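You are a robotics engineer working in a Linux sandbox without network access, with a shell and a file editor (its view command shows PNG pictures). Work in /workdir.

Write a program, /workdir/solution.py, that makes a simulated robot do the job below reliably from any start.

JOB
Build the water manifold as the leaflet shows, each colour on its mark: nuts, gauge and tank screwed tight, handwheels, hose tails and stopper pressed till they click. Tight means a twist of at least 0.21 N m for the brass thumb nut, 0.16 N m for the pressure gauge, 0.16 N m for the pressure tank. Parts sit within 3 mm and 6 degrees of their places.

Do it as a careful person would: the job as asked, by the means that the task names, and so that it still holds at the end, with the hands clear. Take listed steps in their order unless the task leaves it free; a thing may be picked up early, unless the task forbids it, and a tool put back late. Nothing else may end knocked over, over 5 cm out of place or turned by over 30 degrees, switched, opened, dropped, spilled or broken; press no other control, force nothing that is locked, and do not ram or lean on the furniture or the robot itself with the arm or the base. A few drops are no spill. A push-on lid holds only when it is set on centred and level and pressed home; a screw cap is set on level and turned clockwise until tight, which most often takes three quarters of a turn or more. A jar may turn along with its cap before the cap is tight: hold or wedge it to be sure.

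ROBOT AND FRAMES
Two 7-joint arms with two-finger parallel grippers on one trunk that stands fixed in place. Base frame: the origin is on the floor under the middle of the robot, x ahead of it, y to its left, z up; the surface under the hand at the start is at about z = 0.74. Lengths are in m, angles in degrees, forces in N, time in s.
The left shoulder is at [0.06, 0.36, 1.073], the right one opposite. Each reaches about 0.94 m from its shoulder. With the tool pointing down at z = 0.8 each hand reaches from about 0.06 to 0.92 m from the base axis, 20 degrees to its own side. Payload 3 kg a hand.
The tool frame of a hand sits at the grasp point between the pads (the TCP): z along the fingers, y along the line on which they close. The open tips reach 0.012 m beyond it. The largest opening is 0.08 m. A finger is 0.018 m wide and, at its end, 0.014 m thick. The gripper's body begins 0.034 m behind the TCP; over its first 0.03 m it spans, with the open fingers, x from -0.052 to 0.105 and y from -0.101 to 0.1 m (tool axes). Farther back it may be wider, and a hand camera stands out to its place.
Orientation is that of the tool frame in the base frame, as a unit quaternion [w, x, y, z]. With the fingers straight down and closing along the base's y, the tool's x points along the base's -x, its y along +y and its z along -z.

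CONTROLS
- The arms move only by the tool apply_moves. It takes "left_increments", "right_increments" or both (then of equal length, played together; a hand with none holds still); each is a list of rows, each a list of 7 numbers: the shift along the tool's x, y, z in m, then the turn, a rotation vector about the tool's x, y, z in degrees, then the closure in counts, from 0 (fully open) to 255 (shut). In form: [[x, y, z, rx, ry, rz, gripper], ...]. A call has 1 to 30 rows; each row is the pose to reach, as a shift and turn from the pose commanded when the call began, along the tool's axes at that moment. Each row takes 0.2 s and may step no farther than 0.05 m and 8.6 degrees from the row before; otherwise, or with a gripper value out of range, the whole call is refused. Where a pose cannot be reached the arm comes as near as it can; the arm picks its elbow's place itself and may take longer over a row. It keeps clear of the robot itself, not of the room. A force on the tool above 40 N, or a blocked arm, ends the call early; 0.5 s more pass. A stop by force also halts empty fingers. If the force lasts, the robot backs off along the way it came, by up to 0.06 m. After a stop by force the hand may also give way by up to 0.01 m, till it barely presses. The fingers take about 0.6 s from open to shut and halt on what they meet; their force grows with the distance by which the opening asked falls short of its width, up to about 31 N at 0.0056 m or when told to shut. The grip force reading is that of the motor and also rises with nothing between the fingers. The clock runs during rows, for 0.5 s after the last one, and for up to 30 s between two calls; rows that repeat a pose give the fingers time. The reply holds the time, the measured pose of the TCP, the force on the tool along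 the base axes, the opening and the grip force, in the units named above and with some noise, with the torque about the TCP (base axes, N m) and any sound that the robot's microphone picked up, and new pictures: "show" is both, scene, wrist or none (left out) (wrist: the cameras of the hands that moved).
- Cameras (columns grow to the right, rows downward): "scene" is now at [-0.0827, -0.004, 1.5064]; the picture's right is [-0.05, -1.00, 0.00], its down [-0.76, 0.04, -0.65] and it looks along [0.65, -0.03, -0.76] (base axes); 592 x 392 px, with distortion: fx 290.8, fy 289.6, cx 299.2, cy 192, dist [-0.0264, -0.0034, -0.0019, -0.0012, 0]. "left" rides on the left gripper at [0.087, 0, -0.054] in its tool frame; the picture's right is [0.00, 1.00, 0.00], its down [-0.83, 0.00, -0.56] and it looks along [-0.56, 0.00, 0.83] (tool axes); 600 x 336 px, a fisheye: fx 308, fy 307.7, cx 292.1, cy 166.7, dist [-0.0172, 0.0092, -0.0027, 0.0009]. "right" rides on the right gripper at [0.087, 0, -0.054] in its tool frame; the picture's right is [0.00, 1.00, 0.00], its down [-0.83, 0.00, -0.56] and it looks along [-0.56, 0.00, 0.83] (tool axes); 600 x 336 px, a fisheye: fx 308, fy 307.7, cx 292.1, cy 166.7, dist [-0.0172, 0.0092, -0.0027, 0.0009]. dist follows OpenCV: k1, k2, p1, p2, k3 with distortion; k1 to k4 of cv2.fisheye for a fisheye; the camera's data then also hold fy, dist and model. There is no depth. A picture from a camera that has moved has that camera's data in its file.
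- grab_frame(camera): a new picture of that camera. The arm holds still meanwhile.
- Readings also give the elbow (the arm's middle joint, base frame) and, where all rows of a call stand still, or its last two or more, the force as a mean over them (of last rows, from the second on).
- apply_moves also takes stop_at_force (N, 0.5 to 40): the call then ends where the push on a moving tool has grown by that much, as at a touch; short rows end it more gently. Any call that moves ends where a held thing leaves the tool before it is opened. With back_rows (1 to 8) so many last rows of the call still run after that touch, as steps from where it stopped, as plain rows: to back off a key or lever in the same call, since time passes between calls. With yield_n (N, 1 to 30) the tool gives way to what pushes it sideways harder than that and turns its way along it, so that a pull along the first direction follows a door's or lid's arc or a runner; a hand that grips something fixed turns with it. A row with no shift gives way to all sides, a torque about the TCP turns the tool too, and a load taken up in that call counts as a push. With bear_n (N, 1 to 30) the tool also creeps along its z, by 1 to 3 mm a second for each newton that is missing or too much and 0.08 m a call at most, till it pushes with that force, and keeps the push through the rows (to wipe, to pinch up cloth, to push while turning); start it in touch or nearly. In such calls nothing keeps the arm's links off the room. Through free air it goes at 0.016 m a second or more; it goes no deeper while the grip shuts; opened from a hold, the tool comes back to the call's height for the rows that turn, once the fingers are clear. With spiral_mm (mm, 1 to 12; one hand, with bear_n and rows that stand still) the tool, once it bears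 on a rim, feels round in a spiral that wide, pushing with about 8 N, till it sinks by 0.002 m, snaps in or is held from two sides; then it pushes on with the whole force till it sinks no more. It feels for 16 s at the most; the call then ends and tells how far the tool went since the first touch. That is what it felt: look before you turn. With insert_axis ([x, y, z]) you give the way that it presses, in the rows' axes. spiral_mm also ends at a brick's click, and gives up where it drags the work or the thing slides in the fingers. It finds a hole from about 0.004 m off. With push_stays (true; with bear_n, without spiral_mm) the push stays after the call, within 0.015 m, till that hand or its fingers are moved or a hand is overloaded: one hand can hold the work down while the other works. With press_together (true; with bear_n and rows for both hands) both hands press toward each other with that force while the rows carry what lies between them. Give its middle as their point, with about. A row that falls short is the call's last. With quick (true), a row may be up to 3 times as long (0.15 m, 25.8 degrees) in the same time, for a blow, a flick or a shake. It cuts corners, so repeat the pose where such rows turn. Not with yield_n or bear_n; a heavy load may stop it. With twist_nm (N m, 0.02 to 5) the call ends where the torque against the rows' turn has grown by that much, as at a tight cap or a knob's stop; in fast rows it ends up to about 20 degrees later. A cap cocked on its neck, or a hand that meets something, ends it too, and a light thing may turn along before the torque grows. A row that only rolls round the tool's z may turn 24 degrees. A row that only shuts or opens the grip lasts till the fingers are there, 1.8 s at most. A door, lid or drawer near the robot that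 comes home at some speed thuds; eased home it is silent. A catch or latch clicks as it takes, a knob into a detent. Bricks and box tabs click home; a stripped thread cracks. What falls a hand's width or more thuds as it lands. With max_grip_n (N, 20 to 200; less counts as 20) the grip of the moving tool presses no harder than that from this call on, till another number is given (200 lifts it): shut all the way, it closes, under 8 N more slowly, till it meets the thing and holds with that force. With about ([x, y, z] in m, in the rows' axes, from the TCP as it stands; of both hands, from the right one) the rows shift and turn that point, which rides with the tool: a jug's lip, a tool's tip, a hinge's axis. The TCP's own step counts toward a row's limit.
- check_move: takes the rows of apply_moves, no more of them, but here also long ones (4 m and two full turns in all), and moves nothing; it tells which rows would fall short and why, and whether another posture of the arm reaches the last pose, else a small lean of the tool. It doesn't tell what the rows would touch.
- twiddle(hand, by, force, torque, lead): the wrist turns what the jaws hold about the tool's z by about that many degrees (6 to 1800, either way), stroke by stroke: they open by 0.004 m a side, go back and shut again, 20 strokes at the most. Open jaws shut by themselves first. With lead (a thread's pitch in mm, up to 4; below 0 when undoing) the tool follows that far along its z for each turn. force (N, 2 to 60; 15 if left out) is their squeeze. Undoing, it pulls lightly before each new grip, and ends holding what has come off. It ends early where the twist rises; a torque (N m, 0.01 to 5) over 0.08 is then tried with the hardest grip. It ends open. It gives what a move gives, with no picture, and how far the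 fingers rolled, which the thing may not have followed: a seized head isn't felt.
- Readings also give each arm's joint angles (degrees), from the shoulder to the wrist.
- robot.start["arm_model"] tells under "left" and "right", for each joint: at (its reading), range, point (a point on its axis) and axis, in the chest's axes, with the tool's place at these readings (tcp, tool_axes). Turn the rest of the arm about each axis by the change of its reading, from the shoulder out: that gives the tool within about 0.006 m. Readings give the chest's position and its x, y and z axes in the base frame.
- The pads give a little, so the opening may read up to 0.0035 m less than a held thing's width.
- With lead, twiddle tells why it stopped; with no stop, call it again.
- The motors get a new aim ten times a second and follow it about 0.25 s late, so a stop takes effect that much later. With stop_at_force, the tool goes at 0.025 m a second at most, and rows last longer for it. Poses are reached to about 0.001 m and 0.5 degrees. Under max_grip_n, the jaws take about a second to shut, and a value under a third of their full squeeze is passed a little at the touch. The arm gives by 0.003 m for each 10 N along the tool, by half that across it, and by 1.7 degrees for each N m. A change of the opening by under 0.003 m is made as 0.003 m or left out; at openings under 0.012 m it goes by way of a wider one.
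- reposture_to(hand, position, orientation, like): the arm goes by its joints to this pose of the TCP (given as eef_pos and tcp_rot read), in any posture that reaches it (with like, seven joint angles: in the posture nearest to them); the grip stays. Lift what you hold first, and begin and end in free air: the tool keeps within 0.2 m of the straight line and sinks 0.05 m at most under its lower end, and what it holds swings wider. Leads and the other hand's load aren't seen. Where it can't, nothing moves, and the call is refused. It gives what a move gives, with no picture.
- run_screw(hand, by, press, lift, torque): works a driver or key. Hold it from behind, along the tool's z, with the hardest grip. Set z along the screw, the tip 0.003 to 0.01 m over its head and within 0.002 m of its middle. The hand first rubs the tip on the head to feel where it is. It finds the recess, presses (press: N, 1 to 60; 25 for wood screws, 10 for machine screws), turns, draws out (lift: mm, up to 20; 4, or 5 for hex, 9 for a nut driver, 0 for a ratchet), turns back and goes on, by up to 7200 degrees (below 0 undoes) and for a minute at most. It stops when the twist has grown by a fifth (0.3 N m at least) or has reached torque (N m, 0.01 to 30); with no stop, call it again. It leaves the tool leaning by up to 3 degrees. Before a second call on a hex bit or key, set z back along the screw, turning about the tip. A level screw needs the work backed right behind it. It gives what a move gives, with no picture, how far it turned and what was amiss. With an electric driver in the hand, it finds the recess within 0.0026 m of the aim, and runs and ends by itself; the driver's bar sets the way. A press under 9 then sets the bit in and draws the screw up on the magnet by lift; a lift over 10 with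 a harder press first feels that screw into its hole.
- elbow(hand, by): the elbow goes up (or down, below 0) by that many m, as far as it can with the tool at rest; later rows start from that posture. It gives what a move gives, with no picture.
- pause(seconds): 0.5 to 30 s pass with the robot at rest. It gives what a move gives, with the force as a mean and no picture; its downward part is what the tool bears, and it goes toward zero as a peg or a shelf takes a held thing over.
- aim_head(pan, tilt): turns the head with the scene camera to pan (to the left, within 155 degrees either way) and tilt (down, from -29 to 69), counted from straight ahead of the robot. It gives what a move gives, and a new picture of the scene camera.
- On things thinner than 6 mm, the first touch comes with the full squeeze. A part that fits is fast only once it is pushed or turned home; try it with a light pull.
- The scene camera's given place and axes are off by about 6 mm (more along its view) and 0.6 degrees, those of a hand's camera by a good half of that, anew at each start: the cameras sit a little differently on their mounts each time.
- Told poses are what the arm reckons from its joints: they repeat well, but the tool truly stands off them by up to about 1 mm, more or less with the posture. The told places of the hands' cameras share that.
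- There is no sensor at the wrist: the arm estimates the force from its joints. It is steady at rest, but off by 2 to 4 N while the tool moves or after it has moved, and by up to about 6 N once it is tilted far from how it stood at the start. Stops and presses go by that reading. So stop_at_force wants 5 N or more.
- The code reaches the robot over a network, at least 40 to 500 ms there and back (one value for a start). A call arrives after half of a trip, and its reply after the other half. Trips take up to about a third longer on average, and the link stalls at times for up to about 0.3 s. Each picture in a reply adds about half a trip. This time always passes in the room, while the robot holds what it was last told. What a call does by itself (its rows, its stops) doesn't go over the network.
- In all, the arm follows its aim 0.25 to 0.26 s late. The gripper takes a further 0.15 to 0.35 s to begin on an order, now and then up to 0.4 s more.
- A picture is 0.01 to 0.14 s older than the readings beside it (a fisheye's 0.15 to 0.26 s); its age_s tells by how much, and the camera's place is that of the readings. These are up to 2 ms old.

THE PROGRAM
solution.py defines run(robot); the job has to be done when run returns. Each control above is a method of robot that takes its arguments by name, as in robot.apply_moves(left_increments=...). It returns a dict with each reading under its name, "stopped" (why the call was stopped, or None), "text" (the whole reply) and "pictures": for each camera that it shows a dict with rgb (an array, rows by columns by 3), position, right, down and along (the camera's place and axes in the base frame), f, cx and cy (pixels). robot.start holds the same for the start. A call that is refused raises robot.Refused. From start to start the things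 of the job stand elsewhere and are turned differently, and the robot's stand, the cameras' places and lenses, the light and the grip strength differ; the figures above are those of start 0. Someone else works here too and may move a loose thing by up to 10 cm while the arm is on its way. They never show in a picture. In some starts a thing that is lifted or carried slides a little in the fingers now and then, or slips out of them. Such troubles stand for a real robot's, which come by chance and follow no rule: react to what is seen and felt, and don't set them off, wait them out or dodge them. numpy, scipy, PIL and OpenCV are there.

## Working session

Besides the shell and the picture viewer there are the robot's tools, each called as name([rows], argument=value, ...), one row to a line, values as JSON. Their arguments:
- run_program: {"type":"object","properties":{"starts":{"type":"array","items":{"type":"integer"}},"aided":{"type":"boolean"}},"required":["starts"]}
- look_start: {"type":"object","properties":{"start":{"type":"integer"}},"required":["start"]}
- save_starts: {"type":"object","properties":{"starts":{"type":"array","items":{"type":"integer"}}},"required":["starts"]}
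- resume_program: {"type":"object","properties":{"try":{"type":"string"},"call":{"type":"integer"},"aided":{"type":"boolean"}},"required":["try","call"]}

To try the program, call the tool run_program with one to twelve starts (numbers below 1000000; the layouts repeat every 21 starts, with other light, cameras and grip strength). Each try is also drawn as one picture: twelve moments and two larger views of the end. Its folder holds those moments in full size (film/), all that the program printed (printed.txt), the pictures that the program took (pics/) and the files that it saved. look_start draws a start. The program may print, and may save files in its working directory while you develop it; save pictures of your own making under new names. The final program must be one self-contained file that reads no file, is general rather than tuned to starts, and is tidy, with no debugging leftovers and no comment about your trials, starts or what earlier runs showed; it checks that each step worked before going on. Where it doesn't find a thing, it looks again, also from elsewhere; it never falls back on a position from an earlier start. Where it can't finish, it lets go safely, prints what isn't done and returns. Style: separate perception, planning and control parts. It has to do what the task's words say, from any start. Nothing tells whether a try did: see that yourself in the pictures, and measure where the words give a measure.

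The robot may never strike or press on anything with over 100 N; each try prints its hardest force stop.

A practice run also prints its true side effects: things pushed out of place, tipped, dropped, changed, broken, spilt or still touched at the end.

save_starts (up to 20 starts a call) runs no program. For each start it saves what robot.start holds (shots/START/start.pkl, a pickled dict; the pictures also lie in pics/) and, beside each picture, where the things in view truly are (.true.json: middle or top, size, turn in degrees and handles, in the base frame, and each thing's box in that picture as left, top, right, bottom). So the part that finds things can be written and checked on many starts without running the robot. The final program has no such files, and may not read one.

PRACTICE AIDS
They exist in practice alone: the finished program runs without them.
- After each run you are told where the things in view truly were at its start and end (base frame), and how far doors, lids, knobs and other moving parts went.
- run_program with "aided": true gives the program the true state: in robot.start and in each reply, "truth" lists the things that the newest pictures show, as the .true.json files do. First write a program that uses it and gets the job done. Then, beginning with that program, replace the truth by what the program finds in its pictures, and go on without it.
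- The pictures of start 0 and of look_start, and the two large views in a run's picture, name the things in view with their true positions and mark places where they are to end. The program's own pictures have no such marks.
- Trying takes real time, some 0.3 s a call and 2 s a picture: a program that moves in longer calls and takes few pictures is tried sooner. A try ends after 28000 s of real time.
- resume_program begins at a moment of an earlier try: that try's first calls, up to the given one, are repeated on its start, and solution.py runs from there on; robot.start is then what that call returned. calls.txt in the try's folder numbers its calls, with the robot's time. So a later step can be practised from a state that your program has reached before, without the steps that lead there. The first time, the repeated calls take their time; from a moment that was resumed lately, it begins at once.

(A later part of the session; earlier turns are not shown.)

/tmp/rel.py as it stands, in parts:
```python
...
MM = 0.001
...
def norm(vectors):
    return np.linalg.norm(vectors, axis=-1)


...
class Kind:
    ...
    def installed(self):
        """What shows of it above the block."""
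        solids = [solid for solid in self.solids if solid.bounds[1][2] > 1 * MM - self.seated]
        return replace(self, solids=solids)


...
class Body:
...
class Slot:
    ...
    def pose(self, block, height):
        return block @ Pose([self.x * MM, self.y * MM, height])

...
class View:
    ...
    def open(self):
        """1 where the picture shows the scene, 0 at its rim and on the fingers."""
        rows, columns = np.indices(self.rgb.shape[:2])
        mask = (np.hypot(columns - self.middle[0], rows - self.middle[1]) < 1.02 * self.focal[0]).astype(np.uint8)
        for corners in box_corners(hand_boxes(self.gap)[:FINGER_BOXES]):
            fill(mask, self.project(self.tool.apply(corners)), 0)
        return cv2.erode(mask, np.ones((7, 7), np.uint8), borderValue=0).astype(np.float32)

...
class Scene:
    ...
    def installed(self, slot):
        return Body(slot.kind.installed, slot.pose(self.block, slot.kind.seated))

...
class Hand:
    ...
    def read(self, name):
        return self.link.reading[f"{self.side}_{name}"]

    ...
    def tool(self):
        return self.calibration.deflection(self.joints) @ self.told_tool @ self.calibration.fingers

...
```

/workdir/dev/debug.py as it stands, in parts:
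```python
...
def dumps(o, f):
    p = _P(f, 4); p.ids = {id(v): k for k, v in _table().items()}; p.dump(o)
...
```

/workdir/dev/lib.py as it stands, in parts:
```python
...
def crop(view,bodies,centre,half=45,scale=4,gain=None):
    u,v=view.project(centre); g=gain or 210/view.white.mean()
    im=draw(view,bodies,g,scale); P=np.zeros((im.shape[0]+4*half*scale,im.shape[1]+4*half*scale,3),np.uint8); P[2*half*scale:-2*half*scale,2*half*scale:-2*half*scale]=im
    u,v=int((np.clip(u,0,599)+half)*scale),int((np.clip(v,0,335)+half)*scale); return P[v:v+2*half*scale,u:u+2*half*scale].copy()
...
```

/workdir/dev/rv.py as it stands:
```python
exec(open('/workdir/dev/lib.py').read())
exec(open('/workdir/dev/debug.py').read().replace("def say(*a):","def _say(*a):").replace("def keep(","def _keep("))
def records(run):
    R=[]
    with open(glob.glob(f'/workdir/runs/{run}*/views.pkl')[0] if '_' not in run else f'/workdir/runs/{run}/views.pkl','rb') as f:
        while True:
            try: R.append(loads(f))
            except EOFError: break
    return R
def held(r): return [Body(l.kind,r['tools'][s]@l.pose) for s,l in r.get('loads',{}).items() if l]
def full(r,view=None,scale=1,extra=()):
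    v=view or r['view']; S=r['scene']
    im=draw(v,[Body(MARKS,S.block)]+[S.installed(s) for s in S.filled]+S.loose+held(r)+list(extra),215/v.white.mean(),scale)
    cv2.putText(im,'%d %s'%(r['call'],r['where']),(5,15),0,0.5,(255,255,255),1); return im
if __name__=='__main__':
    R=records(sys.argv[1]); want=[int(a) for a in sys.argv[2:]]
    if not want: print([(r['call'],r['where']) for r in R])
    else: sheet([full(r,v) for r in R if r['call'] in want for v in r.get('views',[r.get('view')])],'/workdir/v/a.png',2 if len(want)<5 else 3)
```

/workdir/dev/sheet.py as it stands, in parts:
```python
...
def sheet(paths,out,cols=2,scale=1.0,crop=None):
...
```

```bash
cd /workdir; export OMP_NUM_THREADS=1; cat > /tmp/z.py <<'E'
exec(open('dev/rv.py').read().split("if __name__")[0])
R=records('027_start117'); ims=[]
for r in R:
    if r['call'] in (433,434,438):
        v=r['view']; S=r['scene']; H=held(r); print(r['call'],r['where'],[ (l.pose.p/MM,l.pose.z) for l in r['loads'].values() if l])
        b=H[0]
        ims.append(crop(v,[],b.centre+np.array([0,0,-0.008]),70,4,330/v.white.mean())); 
        ims.append(crop(v,H+[S.installed(s) for s in S.filled],b.centre+np.array([0,0,-0.008]),70,4,330/v.white.mean()))
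sheet(ims[0::2]+ims[1::2],'/workdir/v/a.png',3)
E
python3 /tmp/z.py; ls runs/027_start117/film; tail -5 runs/027_start117/printed.txt
```

```text
433 seat/hover [(array([ 6.31,  0.  , 12.51]), array([-0.42,  0.  , -0.91]))]
434 seat/line_up [(array([ 2.81, -0.09, 15.86]), array([-0.43, -0.04, -0.9 ]))]
438 advance/seat [(array([ 3.08,  0.28, 15.85]), array([-0.42, -0.04, -0.91]))]
00_0s.png
01_36s.png
02_100s.png
03_144s.png
04_207s.png
05_289s.png
06_458s.png
07_650s.png
08_850s.png
09_998s.png
10_1167s.png
11_1302s.png
Stopped: the bench does not show what is needed.
Not done: red handwheel at +78 mm along the block; pressure gauge at -134 mm along the block; pressure tank at +134 mm along the block.
```

View /workdir/v/a.png

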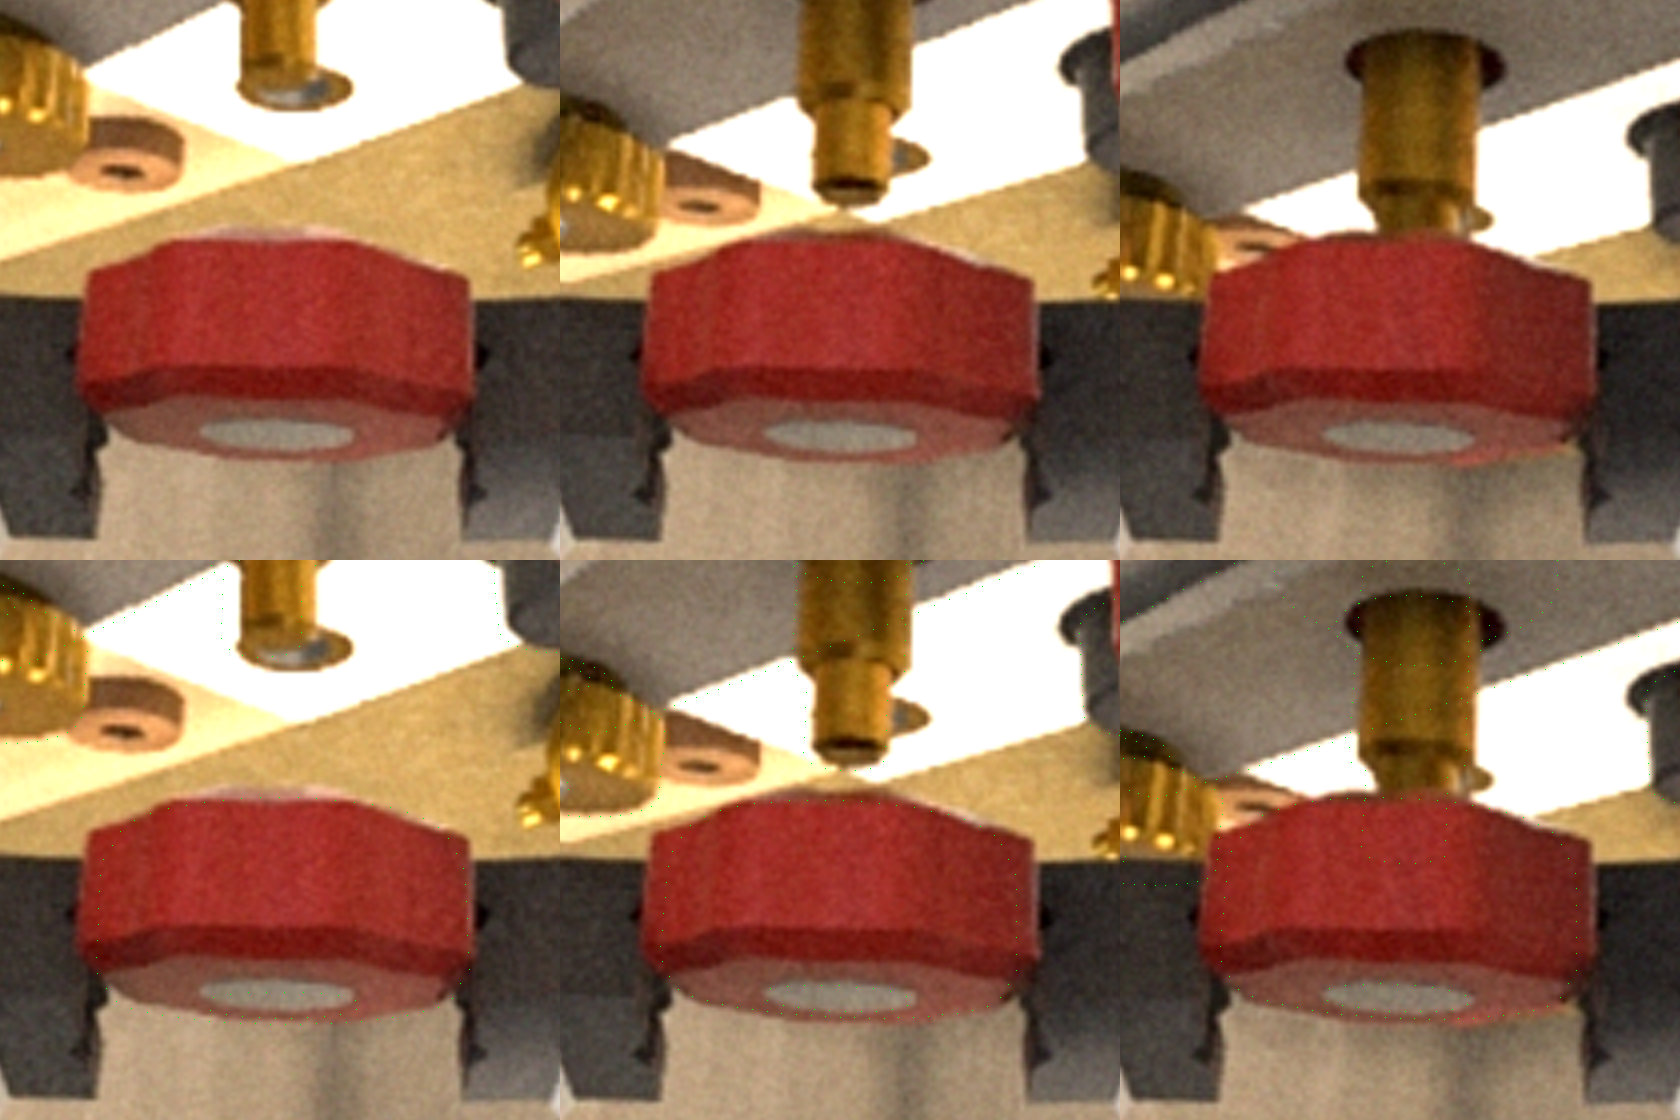

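```bash
cd /workdir; export OMP_NUM_THREADS=1; cat dev/debug.py; cat dev/src/30_views.py
```

```text
# ---- development only
import sys, pickle, time, io, os, traceback
T0 = time.time()
NOW = [0.0, 0]
np.set_printoptions(precision=2, suppress=True, linewidth=220)
def say(*a):
    with open('log.txt', 'a') as f: print('%4d %5.0f' % (NOW[1], NOW[0]), *a, file=f)
SKIP = ('hardest press', 'left_', 'right_', 'time_s', 'chest', 'head pan', 'left joints allow', 'right joints allow', 'stops so far', '{', 'stopped', 'truth')
TRUTH = [None]
def log_call(control, a, r):
    NOW[0] = r['time_s']; NOW[1] += 1
    if r.get('truth'): TRUTH[0] = r['truth']
    k = a.get('hand') or ('left' if 'left_increments' in a else 'right')
    ex = [l[:160] for l in r['text'].split('\n') if l and not l.startswith(SKIP)]
    opts = {x: y for x, y in a.items() if 'incr' not in x and x not in ('show', 'hand', 'insert_axis')}
    R = Rotation.from_quat(np.roll(r[k + '_tcp_rot'], -1)).as_matrix()
    with open('calls.log', 'a') as f:
        print(NOW[1], r['time_s'], round(time.time() - T0), k[0], control, len(a.get(k + '_increments', [])), opts, r[k + '_eef_pos'], 'spin %.1f tilt %.1f' % (spin_of(R), angle_between(R[:, 2], -UP)), 'gap', r[k + '_finger_gap'], 'F', r[k + '_wrist_force'], 'T', r[k + '_wrist_torque'], 'q', r[k + '_joint angles'], 'elb', r[k + '_elbow'], (r['stopped'] or '')[:140], ex, file=f)
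    if ex or (r['stopped'] and 'as much as was asked' not in r['stopped']): say('   >', control, opts, (r['stopped'] or '')[:140], ex)
def log_check(rows, r):
    NOW[1] += 1
    if any('fall short' in k for k in r): say('   check:', r['text'][:400].replace('\n', ' | '))
def describe(a):
    return '%s %s (%.3f %.3f %.3f) spin %.0f tilt %.0f open %.0f cost %.0f' % (a.hand.side[0].upper(), a.body.kind.name + ' t%.0f y%.0f' % (a.body.tilt, heading(a.body.pose.z)) if a.body else '', *a.tool.p, spin_of(a.tool.R), slant_of(a.tool), a.opening * 1000, a.cost) + (' SWIVEL' if a.swivel else '')
def _table():
    t = {'c:' + k: v for k, v in globals().items() if isinstance(v, type) and v.__module__ == Pose.__module__}
    t.update({'k:' + k.name: k for k in ROUND_PARTS + [PLATE, MARKS, BLOCK, FOOT]}); t.update({'s:%d' % i: s for i, s in enumerate(SLOTS)}); return t
class _P(pickle.Pickler):
    def persistent_id(s, o):
        if hasattr(o, 'apply_moves') and not isinstance(o, type): return 'robot'
        return s.ids.get(id(o))
    def reducer_override(s, o):
        if isinstance(o, (View, Body)):
            return (object.__new__, (type(o),), {k: v for k, v in o.__dict__.items() if k not in ('odds', 'shades', 'open', 'skin')})
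        return NotImplemented
def dumps(o, f):
    p = _P(f, 4); p.ids = {id(v): k for k, v in _table().items()}; p.dump(o)
def loads(f, robot=None):
    u = type('U', (pickle.Unpickler,), {'persistent_load': lambda s, i: robot if i == 'robot' else _table()[i]})(f); return u.load()
def _lean(scene):
    s = Scene(scene.block, scene.board, scene.leaflet, list(scene.filled)); s.loose = [Body(b.kind, b.pose) for b in scene.loose]; return s
def keep(job, view, aim):
    with open('views.pkl', 'ab') as f:
        dumps(dict(call=NOW[1], where=traceback.extract_stack(limit=3)[0].name + '/' + traceback.extract_stack(limit=2)[0].name, view=view, scene=_lean(job.scene), loads={h.side: h.load for h in job.hands}, tools={h.side: h.tool for h in job.hands}, tool=aim and aim.tool, body=aim and aim.body, truth=TRUTH[0]), f)
def keep_survey(job, views):
    say('scene:', ' | '.join('%s %s t%.0f y%.0f' % (b.kind.name, (b.centre * 1000).round().astype(int), b.tilt, heading(b.pose.z)) for b in job.scene.loose), 'MISSING', [k.name for k in job.scene.missing()])
    with open('views.pkl', 'ab') as f: dumps(dict(call=NOW[1], where='survey', views=views, scene=_lean(job.scene), truth=TRUTH[0]), f)
def checkpoint(job, slot):
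    say('=====', slot, 'real %.0f' % (time.time() - T0))
    reading = job.link.reading; job.link.reading = None
    with open('ckpt_%d.pkl' % NOW[1], 'wb') as f: dumps((job, NOW[1]), f)
    job.link.reading = reading
    if STOP_AT and STOP_AT in slot.kind.name: raise Unfinished('stop')
def resume(job, robot):
    if not RESUME: return job
    with open(RESUME, 'rb') as f: job, NOW[1] = loads(f, robot)
    job.link.reading = robot.start; job.build = lambda: [(checkpoint(job, s), job.install(s)) for s in SLOTS if s not in job.done]
    return job
SETBACKS = [0]
def count_setback(setback):
    say('SETBACK', setback); SETBACKS[0] += 1
    if SETBACKS[0] > MAXSET: raise Unfinished('too many setbacks (dev)')


# ======================================================================================
# Perception: pictures, colours and the fitting of shapes
# ======================================================================================

USUAL_WHITE = np.array([200.0, 190, 175])


def sample(image, pixels):
    """The image at (column, row) positions, given in an array of rows and columns; zero outside it."""
    return cv2.remap(image, pixels.astype(np.float32), None, cv2.INTER_LINEAR)


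def fill(canvas, pixels, value):
    hull = cv2.convexHull(np.clip(pixels * 16, -1e6, 1e6).astype(np.int32))
    cv2.fillConvexPoly(canvas, hull, value, shift=4)


def chroma(rgb):
    """Redness and yellowness, which hardly change with light and shade."""
    return -np.diff(np.log(rgb + 4.0), axis=-1)


def haze(image):
    small = cv2.resize(image, None, fx=1 / 8, fy=1 / 8, interpolation=cv2.INTER_AREA)
    return cv2.resize(cv2.GaussianBlur(small, (0, 0), 3), image.shape[::-1])


def widened(image):
    return cv2.dilate(image, np.ones((5, 5)))


def rimmed(patches, colour):
    """True on those of the patches that have the colour along a good part of their rim."""
    count, labels = cv2.connectedComponents(patches.astype(np.uint8))
    owners = widened(labels.astype(np.float32)).astype(int) * ~patches
    shares = np.bincount(owners.flat, colour.flat, count) / (np.bincount(owners.flat, minlength=count) + 1)
    return patches & (shares > 0.13)[labels]


def colour_odds(rgb, white):
    """For each colour, from -1 (surely not) to 1 (surely), given how the camera shows the block's top."""
    smooth = cv2.GaussianBlur(rgb, (0, 0), 0.6)
    redness, yellowness = np.moveaxis(chroma(smooth) - chroma(white), -1, 0).astype(np.float32)
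    light = smooth[..., 0] / np.float32(white[0])
    red = expit((redness - 0.48 - 0.2 * np.maximum(yellowness - 0.2, 0)) / 0.04)
    blue = expit((-0.27 - yellowness - 0.5 * redness) / 0.04)
    brass = expit((yellowness - 0.7) / 0.05) * (1 - red)
    grey = expit((0.2 - yellowness - 0.5 * redness) / 0.03) * (1 - blue)
    brown = np.clip(1 - red - blue - brass - grey, 1e-4, 1)
    ground = haze(brown * light) / haze(brown)
    dark = expit((np.minimum(0.45, 0.8 * ground) - light) / 0.03)
    sooty = expit((0.5 - light / ground) / 0.04) * expit((0.36 - redness) / 0.03)
    black = np.maximum(grey * dark + brown * sooty, expit((0.36 - light / ground) / 0.03) * brass)
    black *= 1 - widened(blue)
    bright = expit((light / ground - 1.03) / 0.03)
    gleam = expit((yellowness - 0.26 - 2.8 * redness) / 0.04) * expit((yellowness - 0.1) / 0.03)
    brass = np.maximum(brass, bright * gleam)
    brass = np.maximum(brass, bright * cv2.morphologyEx(brass, cv2.MORPH_CLOSE, np.ones((9, 9))))
    glare = (smooth[..., :2] > np.minimum(1.12 * white[:2], 245)).all(-1) & (brass < 0.5)
    brass = np.maximum(brass, rimmed(glare, brass))
    fringe = widened(brass * (1 - black)) * widened(np.maximum(grey * (1 - dark), blue))
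    brass = np.maximum(brass, fringe * brown)
    wood = expit((0.14 + 1.3 * redness - yellowness) / 0.025)
    chances = [red, blue, brass, black, grey * (1 - dark), grey, brown * wood, brown * (1 - wood), 1 - grey]
    return 2 * np.stack(chances, -1) - 1


class View:
    """A picture of a wrist camera, with the state of its arm."""

    def __init__(self, picture, side, joints, tool, gap):
        self.rgb, self.side, self.joints, self.told_tool, self.gap = picture["rgb"], side, joints, tool, gap
        self.focal, self.middle = np.array([picture["f"], picture["fy"]]), np.array([picture["cx"], picture["cy"]])
        self.distortion = np.r_[picture["dist"][::-1], 1]
        self.told = Pose(picture["position"], axes_from(picture["along"], picture["down"]))
        self.pose, self.tool, self.white = self.told, tool, USUAL_WHITE

    def calibrate(self, calibration):
        deflection = calibration.deflection(self.joints)
        self.pose = deflection @ self.told @ calibration.mount
        self.tool = deflection @ self.told_tool @ calibration.fingers
        if self.white is not calibration.white:
            self.white = calibration.white
            self.__dict__.pop("odds", None)
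        return self

    def project(self, points):
        local = self.pose.local(points)
        off_axis = norm(local[..., :2])[..., None] + 1e-12
        angle = np.minimum(np.arctan2(off_axis, local[..., 2:]), 1.6)
        return self.middle + self.focal * angle * np.polyval(self.distortion, angle ** 2) * local[..., :2] / off_axis

    @cached_property
    def open(self):
        """1 where the picture shows the scene, 0 at its rim and on the fingers."""
        rows, columns = np.indices(self.rgb.shape[:2])
        mask = (np.hypot(columns - self.middle[0], rows - self.middle[1]) < 1.02 * self.focal[0]).astype(np.uint8)
        for corners in box_corners(hand_boxes(self.gap)[:FINGER_BOXES]):
            fill(mask, self.project(self.tool.apply(corners)), 0)
        return cv2.erode(mask, np.ones((7, 7), np.uint8), borderValue=0).astype(np.float32)

    @cached_property
    def odds(self):
        return colour_odds(self.shades, self.white) * self.open[..., None]

    @cached_property
    def shades(self):
        return self.rgb.astype(np.float32)

    def shows(self, points):
        return sample(self.open, self.project(np.reshape(points, (1, -1, 3))))[0] > 0.5

    def steepness(self, point):
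        return angle_between(self.pose.p - point, UP)


class Lens:
    """An ideal camera at `eye` that is aimed at `target`; its picture is in metres at the target."""

    def __init__(self, eye, target):
        self.eye, self.distance = eye, norm(target - eye)
        self.pose = Pose(eye, swing(UP, target - eye))

    def project(self, points):
        local = self.pose.local(points)
        return self.distance * local[..., :2] / np.maximum(local[..., 2:], 0.05 * self.distance)

    def back_to_front(self, body):
        eye = body.pose.local(self.eye)
        level = [abs(np.clip(eye[2], solid.bounds[0][2], solid.bounds[1][2]) - eye[2]) for solid in body.kind.solids]
        return [body.kind.solids[i] for i in np.argsort(level, kind="stable")[::-1]]

    def neighbours(self, bodies, radius):
        """The solids of other bodies near the target in the picture, each with its body and its picture."""
        for body in bodies:
            depth, size = self.pose.local(body.centre)[2], 2 * body.kind.radius
            if depth > size and norm(self.project(body.centre)) > radius + size * self.distance / depth:
                continue
            for solid in body.kind.solids:
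                points = body.pose.apply(solid.corners if len(solid.corners) > 8 or depth > size else solid.skin)
                points = points[unit(points - self.eye) @ self.pose.z > 0.2]
                if len(points) > 2:
                    yield body, solid, self.project(points)

    def may_hide(self, body, solid, points):
        """Whether the solid lies nearer to the eye than each of the points."""
        eye, points = body.pose.local(self.eye), body.pose.local(points)
        nearest = np.clip(points, *solid.bounds)
        return ((points - nearest) * (eye - nearest)).sum(-1) < 0


def hull_of(flat):
    """Indices of the convex hull of flat points, and the outward normal of the edge after each."""
    ring = cv2.convexHull((flat / MM).astype(np.float32), returnPoints=False)[:, 0]
    edges = unit(flat[np.roll(ring, -1)] - flat[ring])
    return ring, edges[:, ::-1] * [1, -1]


def outside_by(flat, points):
    """How far each point lies outside the convex hull of the flat points (negative inside)."""
    ring, normals = hull_of(flat)
    return (points @ normals.T - (flat[ring] * normals).sum(1)).max(1)


def outline(body, eye, others=(), spacing=1.5 * MM):
    """Points on the body's visible borders, their tangents, the colour within, and its own colour beyond or else -1."""
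    lens = Lens(eye, body.centre)
    spacing = max(spacing, body.kind.radius / 100)
    solids = lens.back_to_front(body)
    corners = [body.pose.apply(solid.corners) for solid in solids]
    flats = [lens.project(points) for points in corners]
    found = []
    for i, solid in enumerate(solids):
        ring, normals = hull_of(flats[i])
        start, step = corners[i][ring], corners[i][np.roll(ring, -1)] - corners[i][ring]
        lengths = norm(step) * norm(np.cross(unit(step), unit(start - eye))) + 1e-9
        along = np.arange(spacing / 2, lengths.sum(), spacing)
        edge = np.searchsorted(np.cumsum(lengths), along)
        points = start[edge] + step[edge] * (1 - (np.cumsum(lengths)[edge] - along) / lengths[edge])[:, None]
        flat, beyond = lens.project(points), np.full(len(points), -1)
        for behind, solid_behind in zip(flats[:i], solids):
            beyond[outside_by(behind, flat + 0.5 * MM * normals[edge]) < 0] = solid_behind.colour
        keep = beyond != solid.colour
        for screen in flats[i + 1:]:
            keep &= outside_by(screen, flat) > 0.5 * MM
        found.append((points[keep], unit(step[edge])[keep], np.full(keep.sum(), solid.colour), beyond[keep]))
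    columns = [np.concatenate(column) for column in zip(*found)]
    points, _, within, beyond = columns
    flat, keep = lens.project(points), np.ones(len(points), bool)
    for other, solid, screen in lens.neighbours(others, body.kind.radius):
        blends_in = (within == solid.colour) & (beyond < 0)
        lost = lens.may_hide(other, solid, points) | blends_in
        if lost.any():
            keep &= ~lost | (outside_by(screen, flat) > 0.5 * MM)
    return [column[keep] for column in columns]


@dataclass
class Borders:
    """How far a view shows a border off each point of an outline (in pixels), and how sure that is.

    `slopes` tells how each point moves towards its border as the body shifts and turns about its centre.
    """
    slopes: np.ndarray
    offsets: np.ndarray
    weights: np.ndarray

    @staticmethod
    def joined(many):
        return Borders(*(np.concatenate(column) for column in zip(*((b.slopes, b.offsets, b.weights) for b in many))))

    def step(self, scale, stiffness, moved):
        """The change that best meets the borders, against a spring that is already stretched by `moved`."""
        step, spring = np.zeros(len(moved)), stiffness.T @ stiffness
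        for _ in range(5):
            trust = self.weights / (1 + ((self.offsets - self.slopes @ step) / scale) ** 2)
            step = np.linalg.solve(self.slopes.T @ (trust[:, None] * self.slopes) + spring,
                                   self.slopes.T @ (trust * self.offsets) - spring @ moved)
        return step

    def judge(self, body, step):
        tolerance = 0.75 + 0.4 * MM * norm(self.slopes[:, :3])
        misses = np.where(self.weights > 0.3, np.minimum(np.abs(self.offsets - self.slopes @ step) / tolerance, 1), 1)
        return Fit(body, len(misses), int((misses < 1).sum()), misses.mean() if len(misses) else 1.0)


class Scan:
    """Lines across an outline in a view; they reach so many pixels to each side, from within to without."""

    SPAN = 6   # half pixels on either side of a step that are compared

    def __init__(self, view, points, tangents, reach):
        pixels = view.project(points)
        normals = unit(view.project(points + 0.1 * MM * tangents) - pixels)[:, ::-1] * [1, -1]
        steps = np.arange(-2 * reach - self.SPAN, 2 * reach + self.SPAN + 1) / 2
        self.lines = pixels[:, None] + steps[:, None] * normals[:, None]
        self.index = np.arange(self.SPAN, len(steps) - self.SPAN)
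        self.steps, self.each = steps[self.index], np.arange(len(points))
        moves = [view.project(points + 0.1 * MM * direction) - pixels for direction in np.eye(3)]
        self.slopes = (np.stack(moves, 1) * normals[:, None]).sum(2) / (0.1 * MM)

    def fall(self, profiles, span=SPAN):
        """By how much the profiles along the lines fall at each step."""
        return sum(profiles[:, self.index - k] - profiles[:, self.index + k] for k in range(1, span + 1)) / span

    def peaks(self, merit):
        """The best step of each line, its offset in pixels, and whether the merit truly peaks there."""
        best = np.clip(merit.argmax(1), 1, len(self.index) - 2)
        before, peak, after = (merit[self.each, best + k] for k in (-1, 0, 1))
        skew = np.clip((after - before) / np.maximum(2 * peak - before - after, 1e-6), -1, 1)
        return best, self.steps[best] + 0.25 * skew, peak >= np.maximum(before, after)


def find_borders(view, body, reach, others=()):
    """Looks up to `reach` pixels to each side of the outline: by colour, and over a short reach by sharpness."""
    points, tangents, within, beyond = outline(body, view.pose.p, others)
    if not len(points):
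        return Borders(np.zeros((0, 6)), np.zeros(0), np.zeros(0))
    scan = Scan(view, points, tangents, reach)
    shades, odds = sample(view.shades, scan.lines), sample(view.odds, scan.lines)
    ending, beginning = scan.fall(odds[scan.each, :, within]), -scan.fall(odds[scan.each, :, beyond])
    contrast = np.maximum(ending, beginning * (beyond[:, None] >= 0)) / 2
    if body.kind is PLATE:   # it may lie over things of its own grey
        contrast = np.maximum(contrast, np.minimum(2 * np.abs(scan.fall(np.log(shades.mean(2) + 20))), 0.5))
    merit = contrast * (1 - 0.3 * (scan.steps / reach) ** 2) if reach > 2 else norm(scan.fall(shades, 2))
    best, offsets, peaked = scan.peaks(merit)
    weights = np.clip(2.5 * contrast[scan.each, best] - 0.25, 0, 1) * peaked
    shown = sample(view.open, scan.lines[:, [scan.SPAN - 2, scan.lines.shape[1] // 2, 1 - scan.SPAN]]).min(1) > 0.9
    slopes = np.hstack([scan.slopes, np.cross(points - body.centre, scan.slopes)])
    return Borders(slopes[shown], offsets[shown], weights[shown])


@dataclass
class Fit:
    body: Body
    shown: int         # the number of outline points that the pictures could show
    support: int       # the number of them that lie on a border there
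    error: float       # how far the outline lies off the borders, from 0 to 1

    @property
    def agreement(self):
        return self.support / max(self.shown, 1)


def closer(*fits):
    return min(fits, key=lambda fit: fit.error)


SWELL = 0.4   # pixels by which glare and blur may widen a whole outline
FREE = (0.02, 0.02, 0.02, 30, 30, 30)
FLAT = (0.05, 0.05, 1e-5, 0.005, 0.005, 30)
RESTING = (0.02, 0.02, 0.1 * MM, 0.005, 0.005, 20)
AT_HEIGHT = (0.02, 0.02, 0.1 * MM, 5, 5, 20)
UNROLLED = (0.02, 0.02, 0.02, 0.005, 30, 30)
TOUCH_UP = (2 * MM, 2 * MM, 0.1 * MM, 0.2, 0.2, 2)
NUDGED = (3 * MM, 3 * MM, 0.5 * MM, 0.005, 0.005, 0.5)
IN_HAND = (0.7 * MM, 2 * MM, 0.7 * MM, 0.5, 1, 0.5)
SLID_IN_HAND = (2 * MM, 2 * MM, 4 * MM, 3, 5, 2)
STANDING = (2 * MM, 2 * MM, 0.2 * MM, 0.5, 3, 0.5)
SLIDING = (2 * MM, 2 * MM, 1e-5, 0.005, 0.005, 0.005)
IN_SLOT = (0.2 * MM, 0.2 * MM, 5 * MM, 0.1, 0.1, 0.1)


def springs(leeway):
    return 1 / np.r_[leeway[:3], np.radians(leeway[3:])]


def fit_pose(body, views, reaches=(6, 4, 3, 2, 2), leeway=FREE, axes=np.eye(3), others=()):
    """Moves the body until its outline meets the views; `leeway` limits shifts and turns along `axes`."""
    stiffness = block_diag(springs(leeway)[:, None] * np.kron(np.eye(2), axes.T), 1 / SWELL)
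    start, moved = body, np.zeros(6)
    for reach in reaches:
        borders = Borders.joined([find_borders(view, body, reach, others) for view in views])
        borders.slopes = np.column_stack([borders.slopes, np.ones(len(borders.slopes))])
        step = borders.step(0.4 * reach, stiffness, np.r_[moved, 0])
        moved += step[:6]
        body = Body(body.kind, start.pose.turned(spun(moved[3:]), start.centre).shifted(moved[:3]), tuple(views))
    return borders.judge(body, step)


class Chip:
    """An undistorted cut-out of a view round a point, without what other bodies hide or account for."""

    def __init__(self, view, centre, radius, others, cell=1.5 * MM, hiding=True):
        self.lens, self.cell, self.half = Lens(view.pose.p, centre), cell, int(radius / cell)
        span = np.arange(-self.half, self.half + 1) * cell
        depth = np.full((len(span), len(span)), self.lens.distance)
        self.points = self.lens.pose.apply(np.stack([*np.meshgrid(span, span), depth], -1))
        self.odds = np.ascontiguousarray(np.moveaxis(sample(view.odds, view.project(self.points)), -1, 0))
        masks = np.zeros((len(self.odds) + 1, *self.odds.shape[1:]), np.uint8)
        for body, solid, flat in self.lens.neighbours(others, 1.5 * radius):
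            accounted = range(HOLE) if body.kind is LEAFLET else {solid.colour, BLACK, PALE, GREY}
            for channel in [-1] if hiding and self.lens.may_hide(body, solid, centre) else accounted:
                fill(masks[channel], self.half + flat / cell, 1)
        masks = np.array([cv2.dilate(mask, np.ones((3, 3), np.uint8)) for mask in masks]) > 0
        self.odds[masks[-1] | masks[:-1] & (self.odds > 0)] = 0

    def project(self, points):
        return self.half + self.lens.project(points) / self.cell

    def paint(self, body):
        """The body's colours in this picture, without their blurred borders."""
        canvas = np.full(self.odds.shape[1:], 255, np.uint8)
        for solid in self.lens.back_to_front(body):
            fill(canvas, self.project(body.pose.apply(solid.corners)), solid.colour)
        cross = cv2.getStructuringElement(cv2.MORPH_CROSS, (3, 3))
        canvas[cv2.morphologyEx(canvas, cv2.MORPH_GRADIENT, cross) > 0] = 255
        return canvas

    def evidence(self, body):
        """The colour odds summed over the body's picture, the area that shows and the whole area, in square mm."""
        canvas = self.paint(body)
        rows, columns = np.nonzero(canvas != 255)
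        odds = self.odds[canvas[rows, columns], rows, columns]
        return (self.cell / MM) ** 2 * np.array([odds.sum(), np.count_nonzero(odds), len(odds)])

    def evidence_when_shifted(self, body, shifts):
        """The same sum, with the body shifted in the picture by each of `shifts`."""
        canvas = self.paint(body)
        left, top, width, height = cv2.boundingRect((canvas != 255).astype(np.uint8))
        cut = canvas[top:top + height, left:left + width]
        response = sum(cv2.matchTemplate(self.odds[colour], (cut == colour).astype(np.float32), cv2.TM_CCORR)
                       for colour in body.kind.colours)
        return (self.cell / MM) ** 2 * sample(response, shifts + [left, top])

    def blobs(self):
        """The area, colour and middle of each patch in a part's colour."""
        for colour in (RED, BLUE, BRASS, BLACK, PALE):
            mask = cv2.morphologyEx((self.odds[colour] > 0.3).astype(np.uint8), cv2.MORPH_OPEN, np.ones((3, 3)))
            _, labels, stats, _ = cv2.connectedComponentsWithStats(mask)
            for label, area in enumerate(stats[1:, 4] * (self.cell / MM) ** 2, 1):
                yield area, colour, self.points[labels == label].mean(0)


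class FloorPlan:
    """The colour odds on a level plane, from the views that look most steeply on each spot."""

    def __init__(self, views, height, middle, half_size, cell=3 * MM):
        self.cell = cell
        self.corner = np.r_[np.subtract(middle[:2], half_size), height]
        rows, columns = np.indices((2 * np.array(half_size)[::-1] / cell).astype(int))
        self.points = self.corner + np.stack([columns, rows, 0 * rows], -1) * cell
        total, weight = 0, 1e-9
        for view in views:
            pixels = view.project(self.points)
            steep = (unit(view.pose.p - self.points)[..., 2:] ** 10).astype(np.float32)
            total = total + steep * sample(view.odds, pixels)
            weight = weight + steep * sample(view.open, pixels)[..., None]
        self.odds = (total / weight).astype(np.float32)

    def match(self, patches, yaws):
        """Where a flat pattern of (colour, weight, corners) fits best: its pose, and its mean odds."""
        best = (-np.inf, None)
        for yaw in yaws:
            turned = [(corners @ turn(UP, yaw).T)[:, :2] / self.cell for _, _, corners in patches]
            low, high = np.floor(np.vstack(turned).min(0)), np.ceil(np.vstack(turned).max(0))
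            templates = {colour: np.zeros((high - low + 1).astype(int)[::-1], np.float32) for colour, _, _ in patches}
            for (colour, weight, _), flat in zip(patches, turned):
                fill(templates[colour], flat - low, weight)
            response = sum(cv2.matchTemplate(np.ascontiguousarray(self.odds[..., colour]), template, cv2.TM_CCORR)
                           for colour, template in templates.items())
            _, peak, _, place = cv2.minMaxLoc(response / sum(np.abs(t).sum() for t in templates.values()))
            if peak > best[0]:
                best = (peak, flat_pose(self.corner + np.r_[place - low, 0] * self.cell, yaw))
        return best[1], best[0]
```

```bash
cd /workdir; export OMP_NUM_THREADS=1; cat > /tmp/z.py <<'E'
exec(open('dev/rv.py').read().split("if __name__")[0])
R=records('027_start117')
for r in R:
    if r['call']>=425:
        T=[t for t in (r['truth'] or []) if 'wheel' in t['name']]
        H=held(r) if 'tools' in r else []
        print(r['call'],r['where'],[(h.centre*1000).round(1) for h in H],[(t['name'],t['centre'],t.get('tilt')) for t in T if 'red' in t['name'] or t['centre'][1]<-0.06 or t['centre'][2]<0.83])
print(R[-1]['truth'][0])
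E
python3 /tmp/z.py
```

```text
425 fetch/hover [] [('valve handwheel', [0.43, 0.422, 0.752], 25)]
433 seat/hover [array([474.4, -82.8, 864.6])] [('valve handwheel', [0.474, -0.083, 0.864], 3)]
434 seat/line_up [array([474.7, -85.1, 851.8])] [('valve handwheel', [0.471, -0.081, 0.853], 3)]
438 advance/seat [array([474.1, -85.2, 842. ])] [('valve handwheel', [0.47, -0.082, 0.843], 2)]
443 finish/hover [] [('valve handwheel', [0.14, -0.089, 0.054], 0)]
443 finish/inspect [] [('valve handwheel', [0.14, -0.089, 0.054], 0)]
452 survey [] [('valve handwheel', [0.14, -0.089, 0.054], 0)]
496 survey [] [('valve handwheel', [0.14, -0.089, 0.054], 0)]
540 survey [] [('valve handwheel', [0.14, -0.089, 0.054], 0)]
584 survey [] [('valve handwheel', [0.14, -0.089, 0.054], 0)]
{'name': 'manifold block', 'centre': [0.503, -0.009, 0.789], 'size': [0.368, 0.14, 0.08], 'yaw': -90.0, 'tilt': 0, 'foot_top_z': [0.749, 0.829]}
```

```bash
cd /workdir; export OMP_NUM_THREADS=1; ls -d runs/0{14,15,16,17,18,19,2}* | tr '\n' ' '; cat > dev/t_loads.py <<'E'
# collects every first look at a held part with the truth beside it
exec(open('/workdir/dev/rv.py').read().split("if __name__")[0])
OUT=[]
for d in sorted(glob.glob('/workdir/runs/0[12]*_start*')):
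    run=os.path.basename(d)
    if int(run[:3])<17 or not os.path.exists(d+'/views.pkl'): continue
    try: R=records(run)
    except Exception as e: print(run,'unreadable',e); continue
    n=0
    for r in R:
        if r['where'] in('seat/hover','set_down/hover') and r.get('truth') is not None:
            s=r['view'].side; l=r['loads'][s]
            if l is None: continue
            b=Body(l.kind,r['view'].tool@l.pose); k=l.kind.name.split()[-1]
            c=[t for t in r['truth'] if k in t['name'] and norm(b.centre-t['centre'])<0.03]
            blk=[t for t in r['truth'] if 'block' in t['name']]
            t=min(c,key=lambda t:norm(b.centre-t['centre'])) if c else None
            OUT.append(dict(run=run,call=r['call'],view=r['view'],load=l,scene=r['scene'],truth=t,block=blk and blk[0])); n+=1
    print(run,n,end='; ',flush=True)
    with open('/workdir/dev/loads_%s.pkl'%run,'wb') as f: dumps(OUT,f)
    OUT=[]
E
python3 dev/t_loads.py; du -shc dev/loads_* | tail -1; df -h /workdir | tail -1
```

```text
runs/014_start1 runs/014_start10 runs/014_start4 runs/015_start1 runs/016_start11 runs/016_start12 runs/016_start14 runs/016_start2 runs/016_start8 runs/016_start9 runs/017_start0 runs/017_start17 runs/017_start5 runs/017_start6 runs/017_start8 runs/017_start9 runs/018_start12 runs/018_start16 runs/018_start18 runs/018_start19 runs/018_start3 runs/018_start5 runs/022_start25 runs/022_start33 runs/022_start38 runs/022_start40 runs/022_start42 runs/022_start47 runs/022_start51 runs/022_start58 runs/022_start59 runs/022_start63 runs/022_start67 runs/022_start68 runs/023_start22 runs/023_start25 runs/023_start28 runs/023_start32 runs/023_start44 runs/023_start73 runs/024_start49 runs/024_start55 runs/024_start56 runs/024_start57 runs/024_start61 runs/024_start79 runs/025_start25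 runs/025_start44 runs/025_start49 runs/025_start57 runs/025_start73 runs/025_start79 runs/026_start100 runs/026_start89 runs/026_start91 runs/026_start93 runs/026_start95 runs/026_start99 runs/027_start111 runs/027_start112 runs/027_start113 runs/027_start114 runs/027_start117 runs/027_start121 017_start0 18; 017_start17 17; 017_start5 9; 017_start6 17; 017_start8 19; 017_start9 21; 018_start12 17; 018_start16 18; 018_start18 17; 018_start19 6; 018_start3 19; 018_start5 17; 022_start25 0; 022_start33 0; 022_start38 0; 022_start40 0; 022_start42 0; 022_start47 0; 022_start51 0; 022_start58 0; 022_start59 0; 022_start63 0; 022_start67 0; 022_start68 0; 023_start22 17; 023_start25 18; 023_start28 5; 023_start32 17; 023_start44 18; 023_start73 20; 024_start49 18; 024_start55 17; 024_start56 17; 024_start57 20; 024_start61 19; 024_start79 21; 025_start25 3; 025_start44 2; 025_start49 2; 025_start57 3; 025_start73 2; 025_start79 2; 026_start100 15; 026_start89 19; 026_start91 17; 026_start93 20; 026_start95 18; 026_start99 18; 027_start111 17; 027_start112 18; 027_start113 22; 027_start114 20; 027_start117 15; 027_start121 20; 371M	total
/dev/vda        252G   14G   68G  18% /ls: cannot access 'runs/019*': No such file or directory
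```

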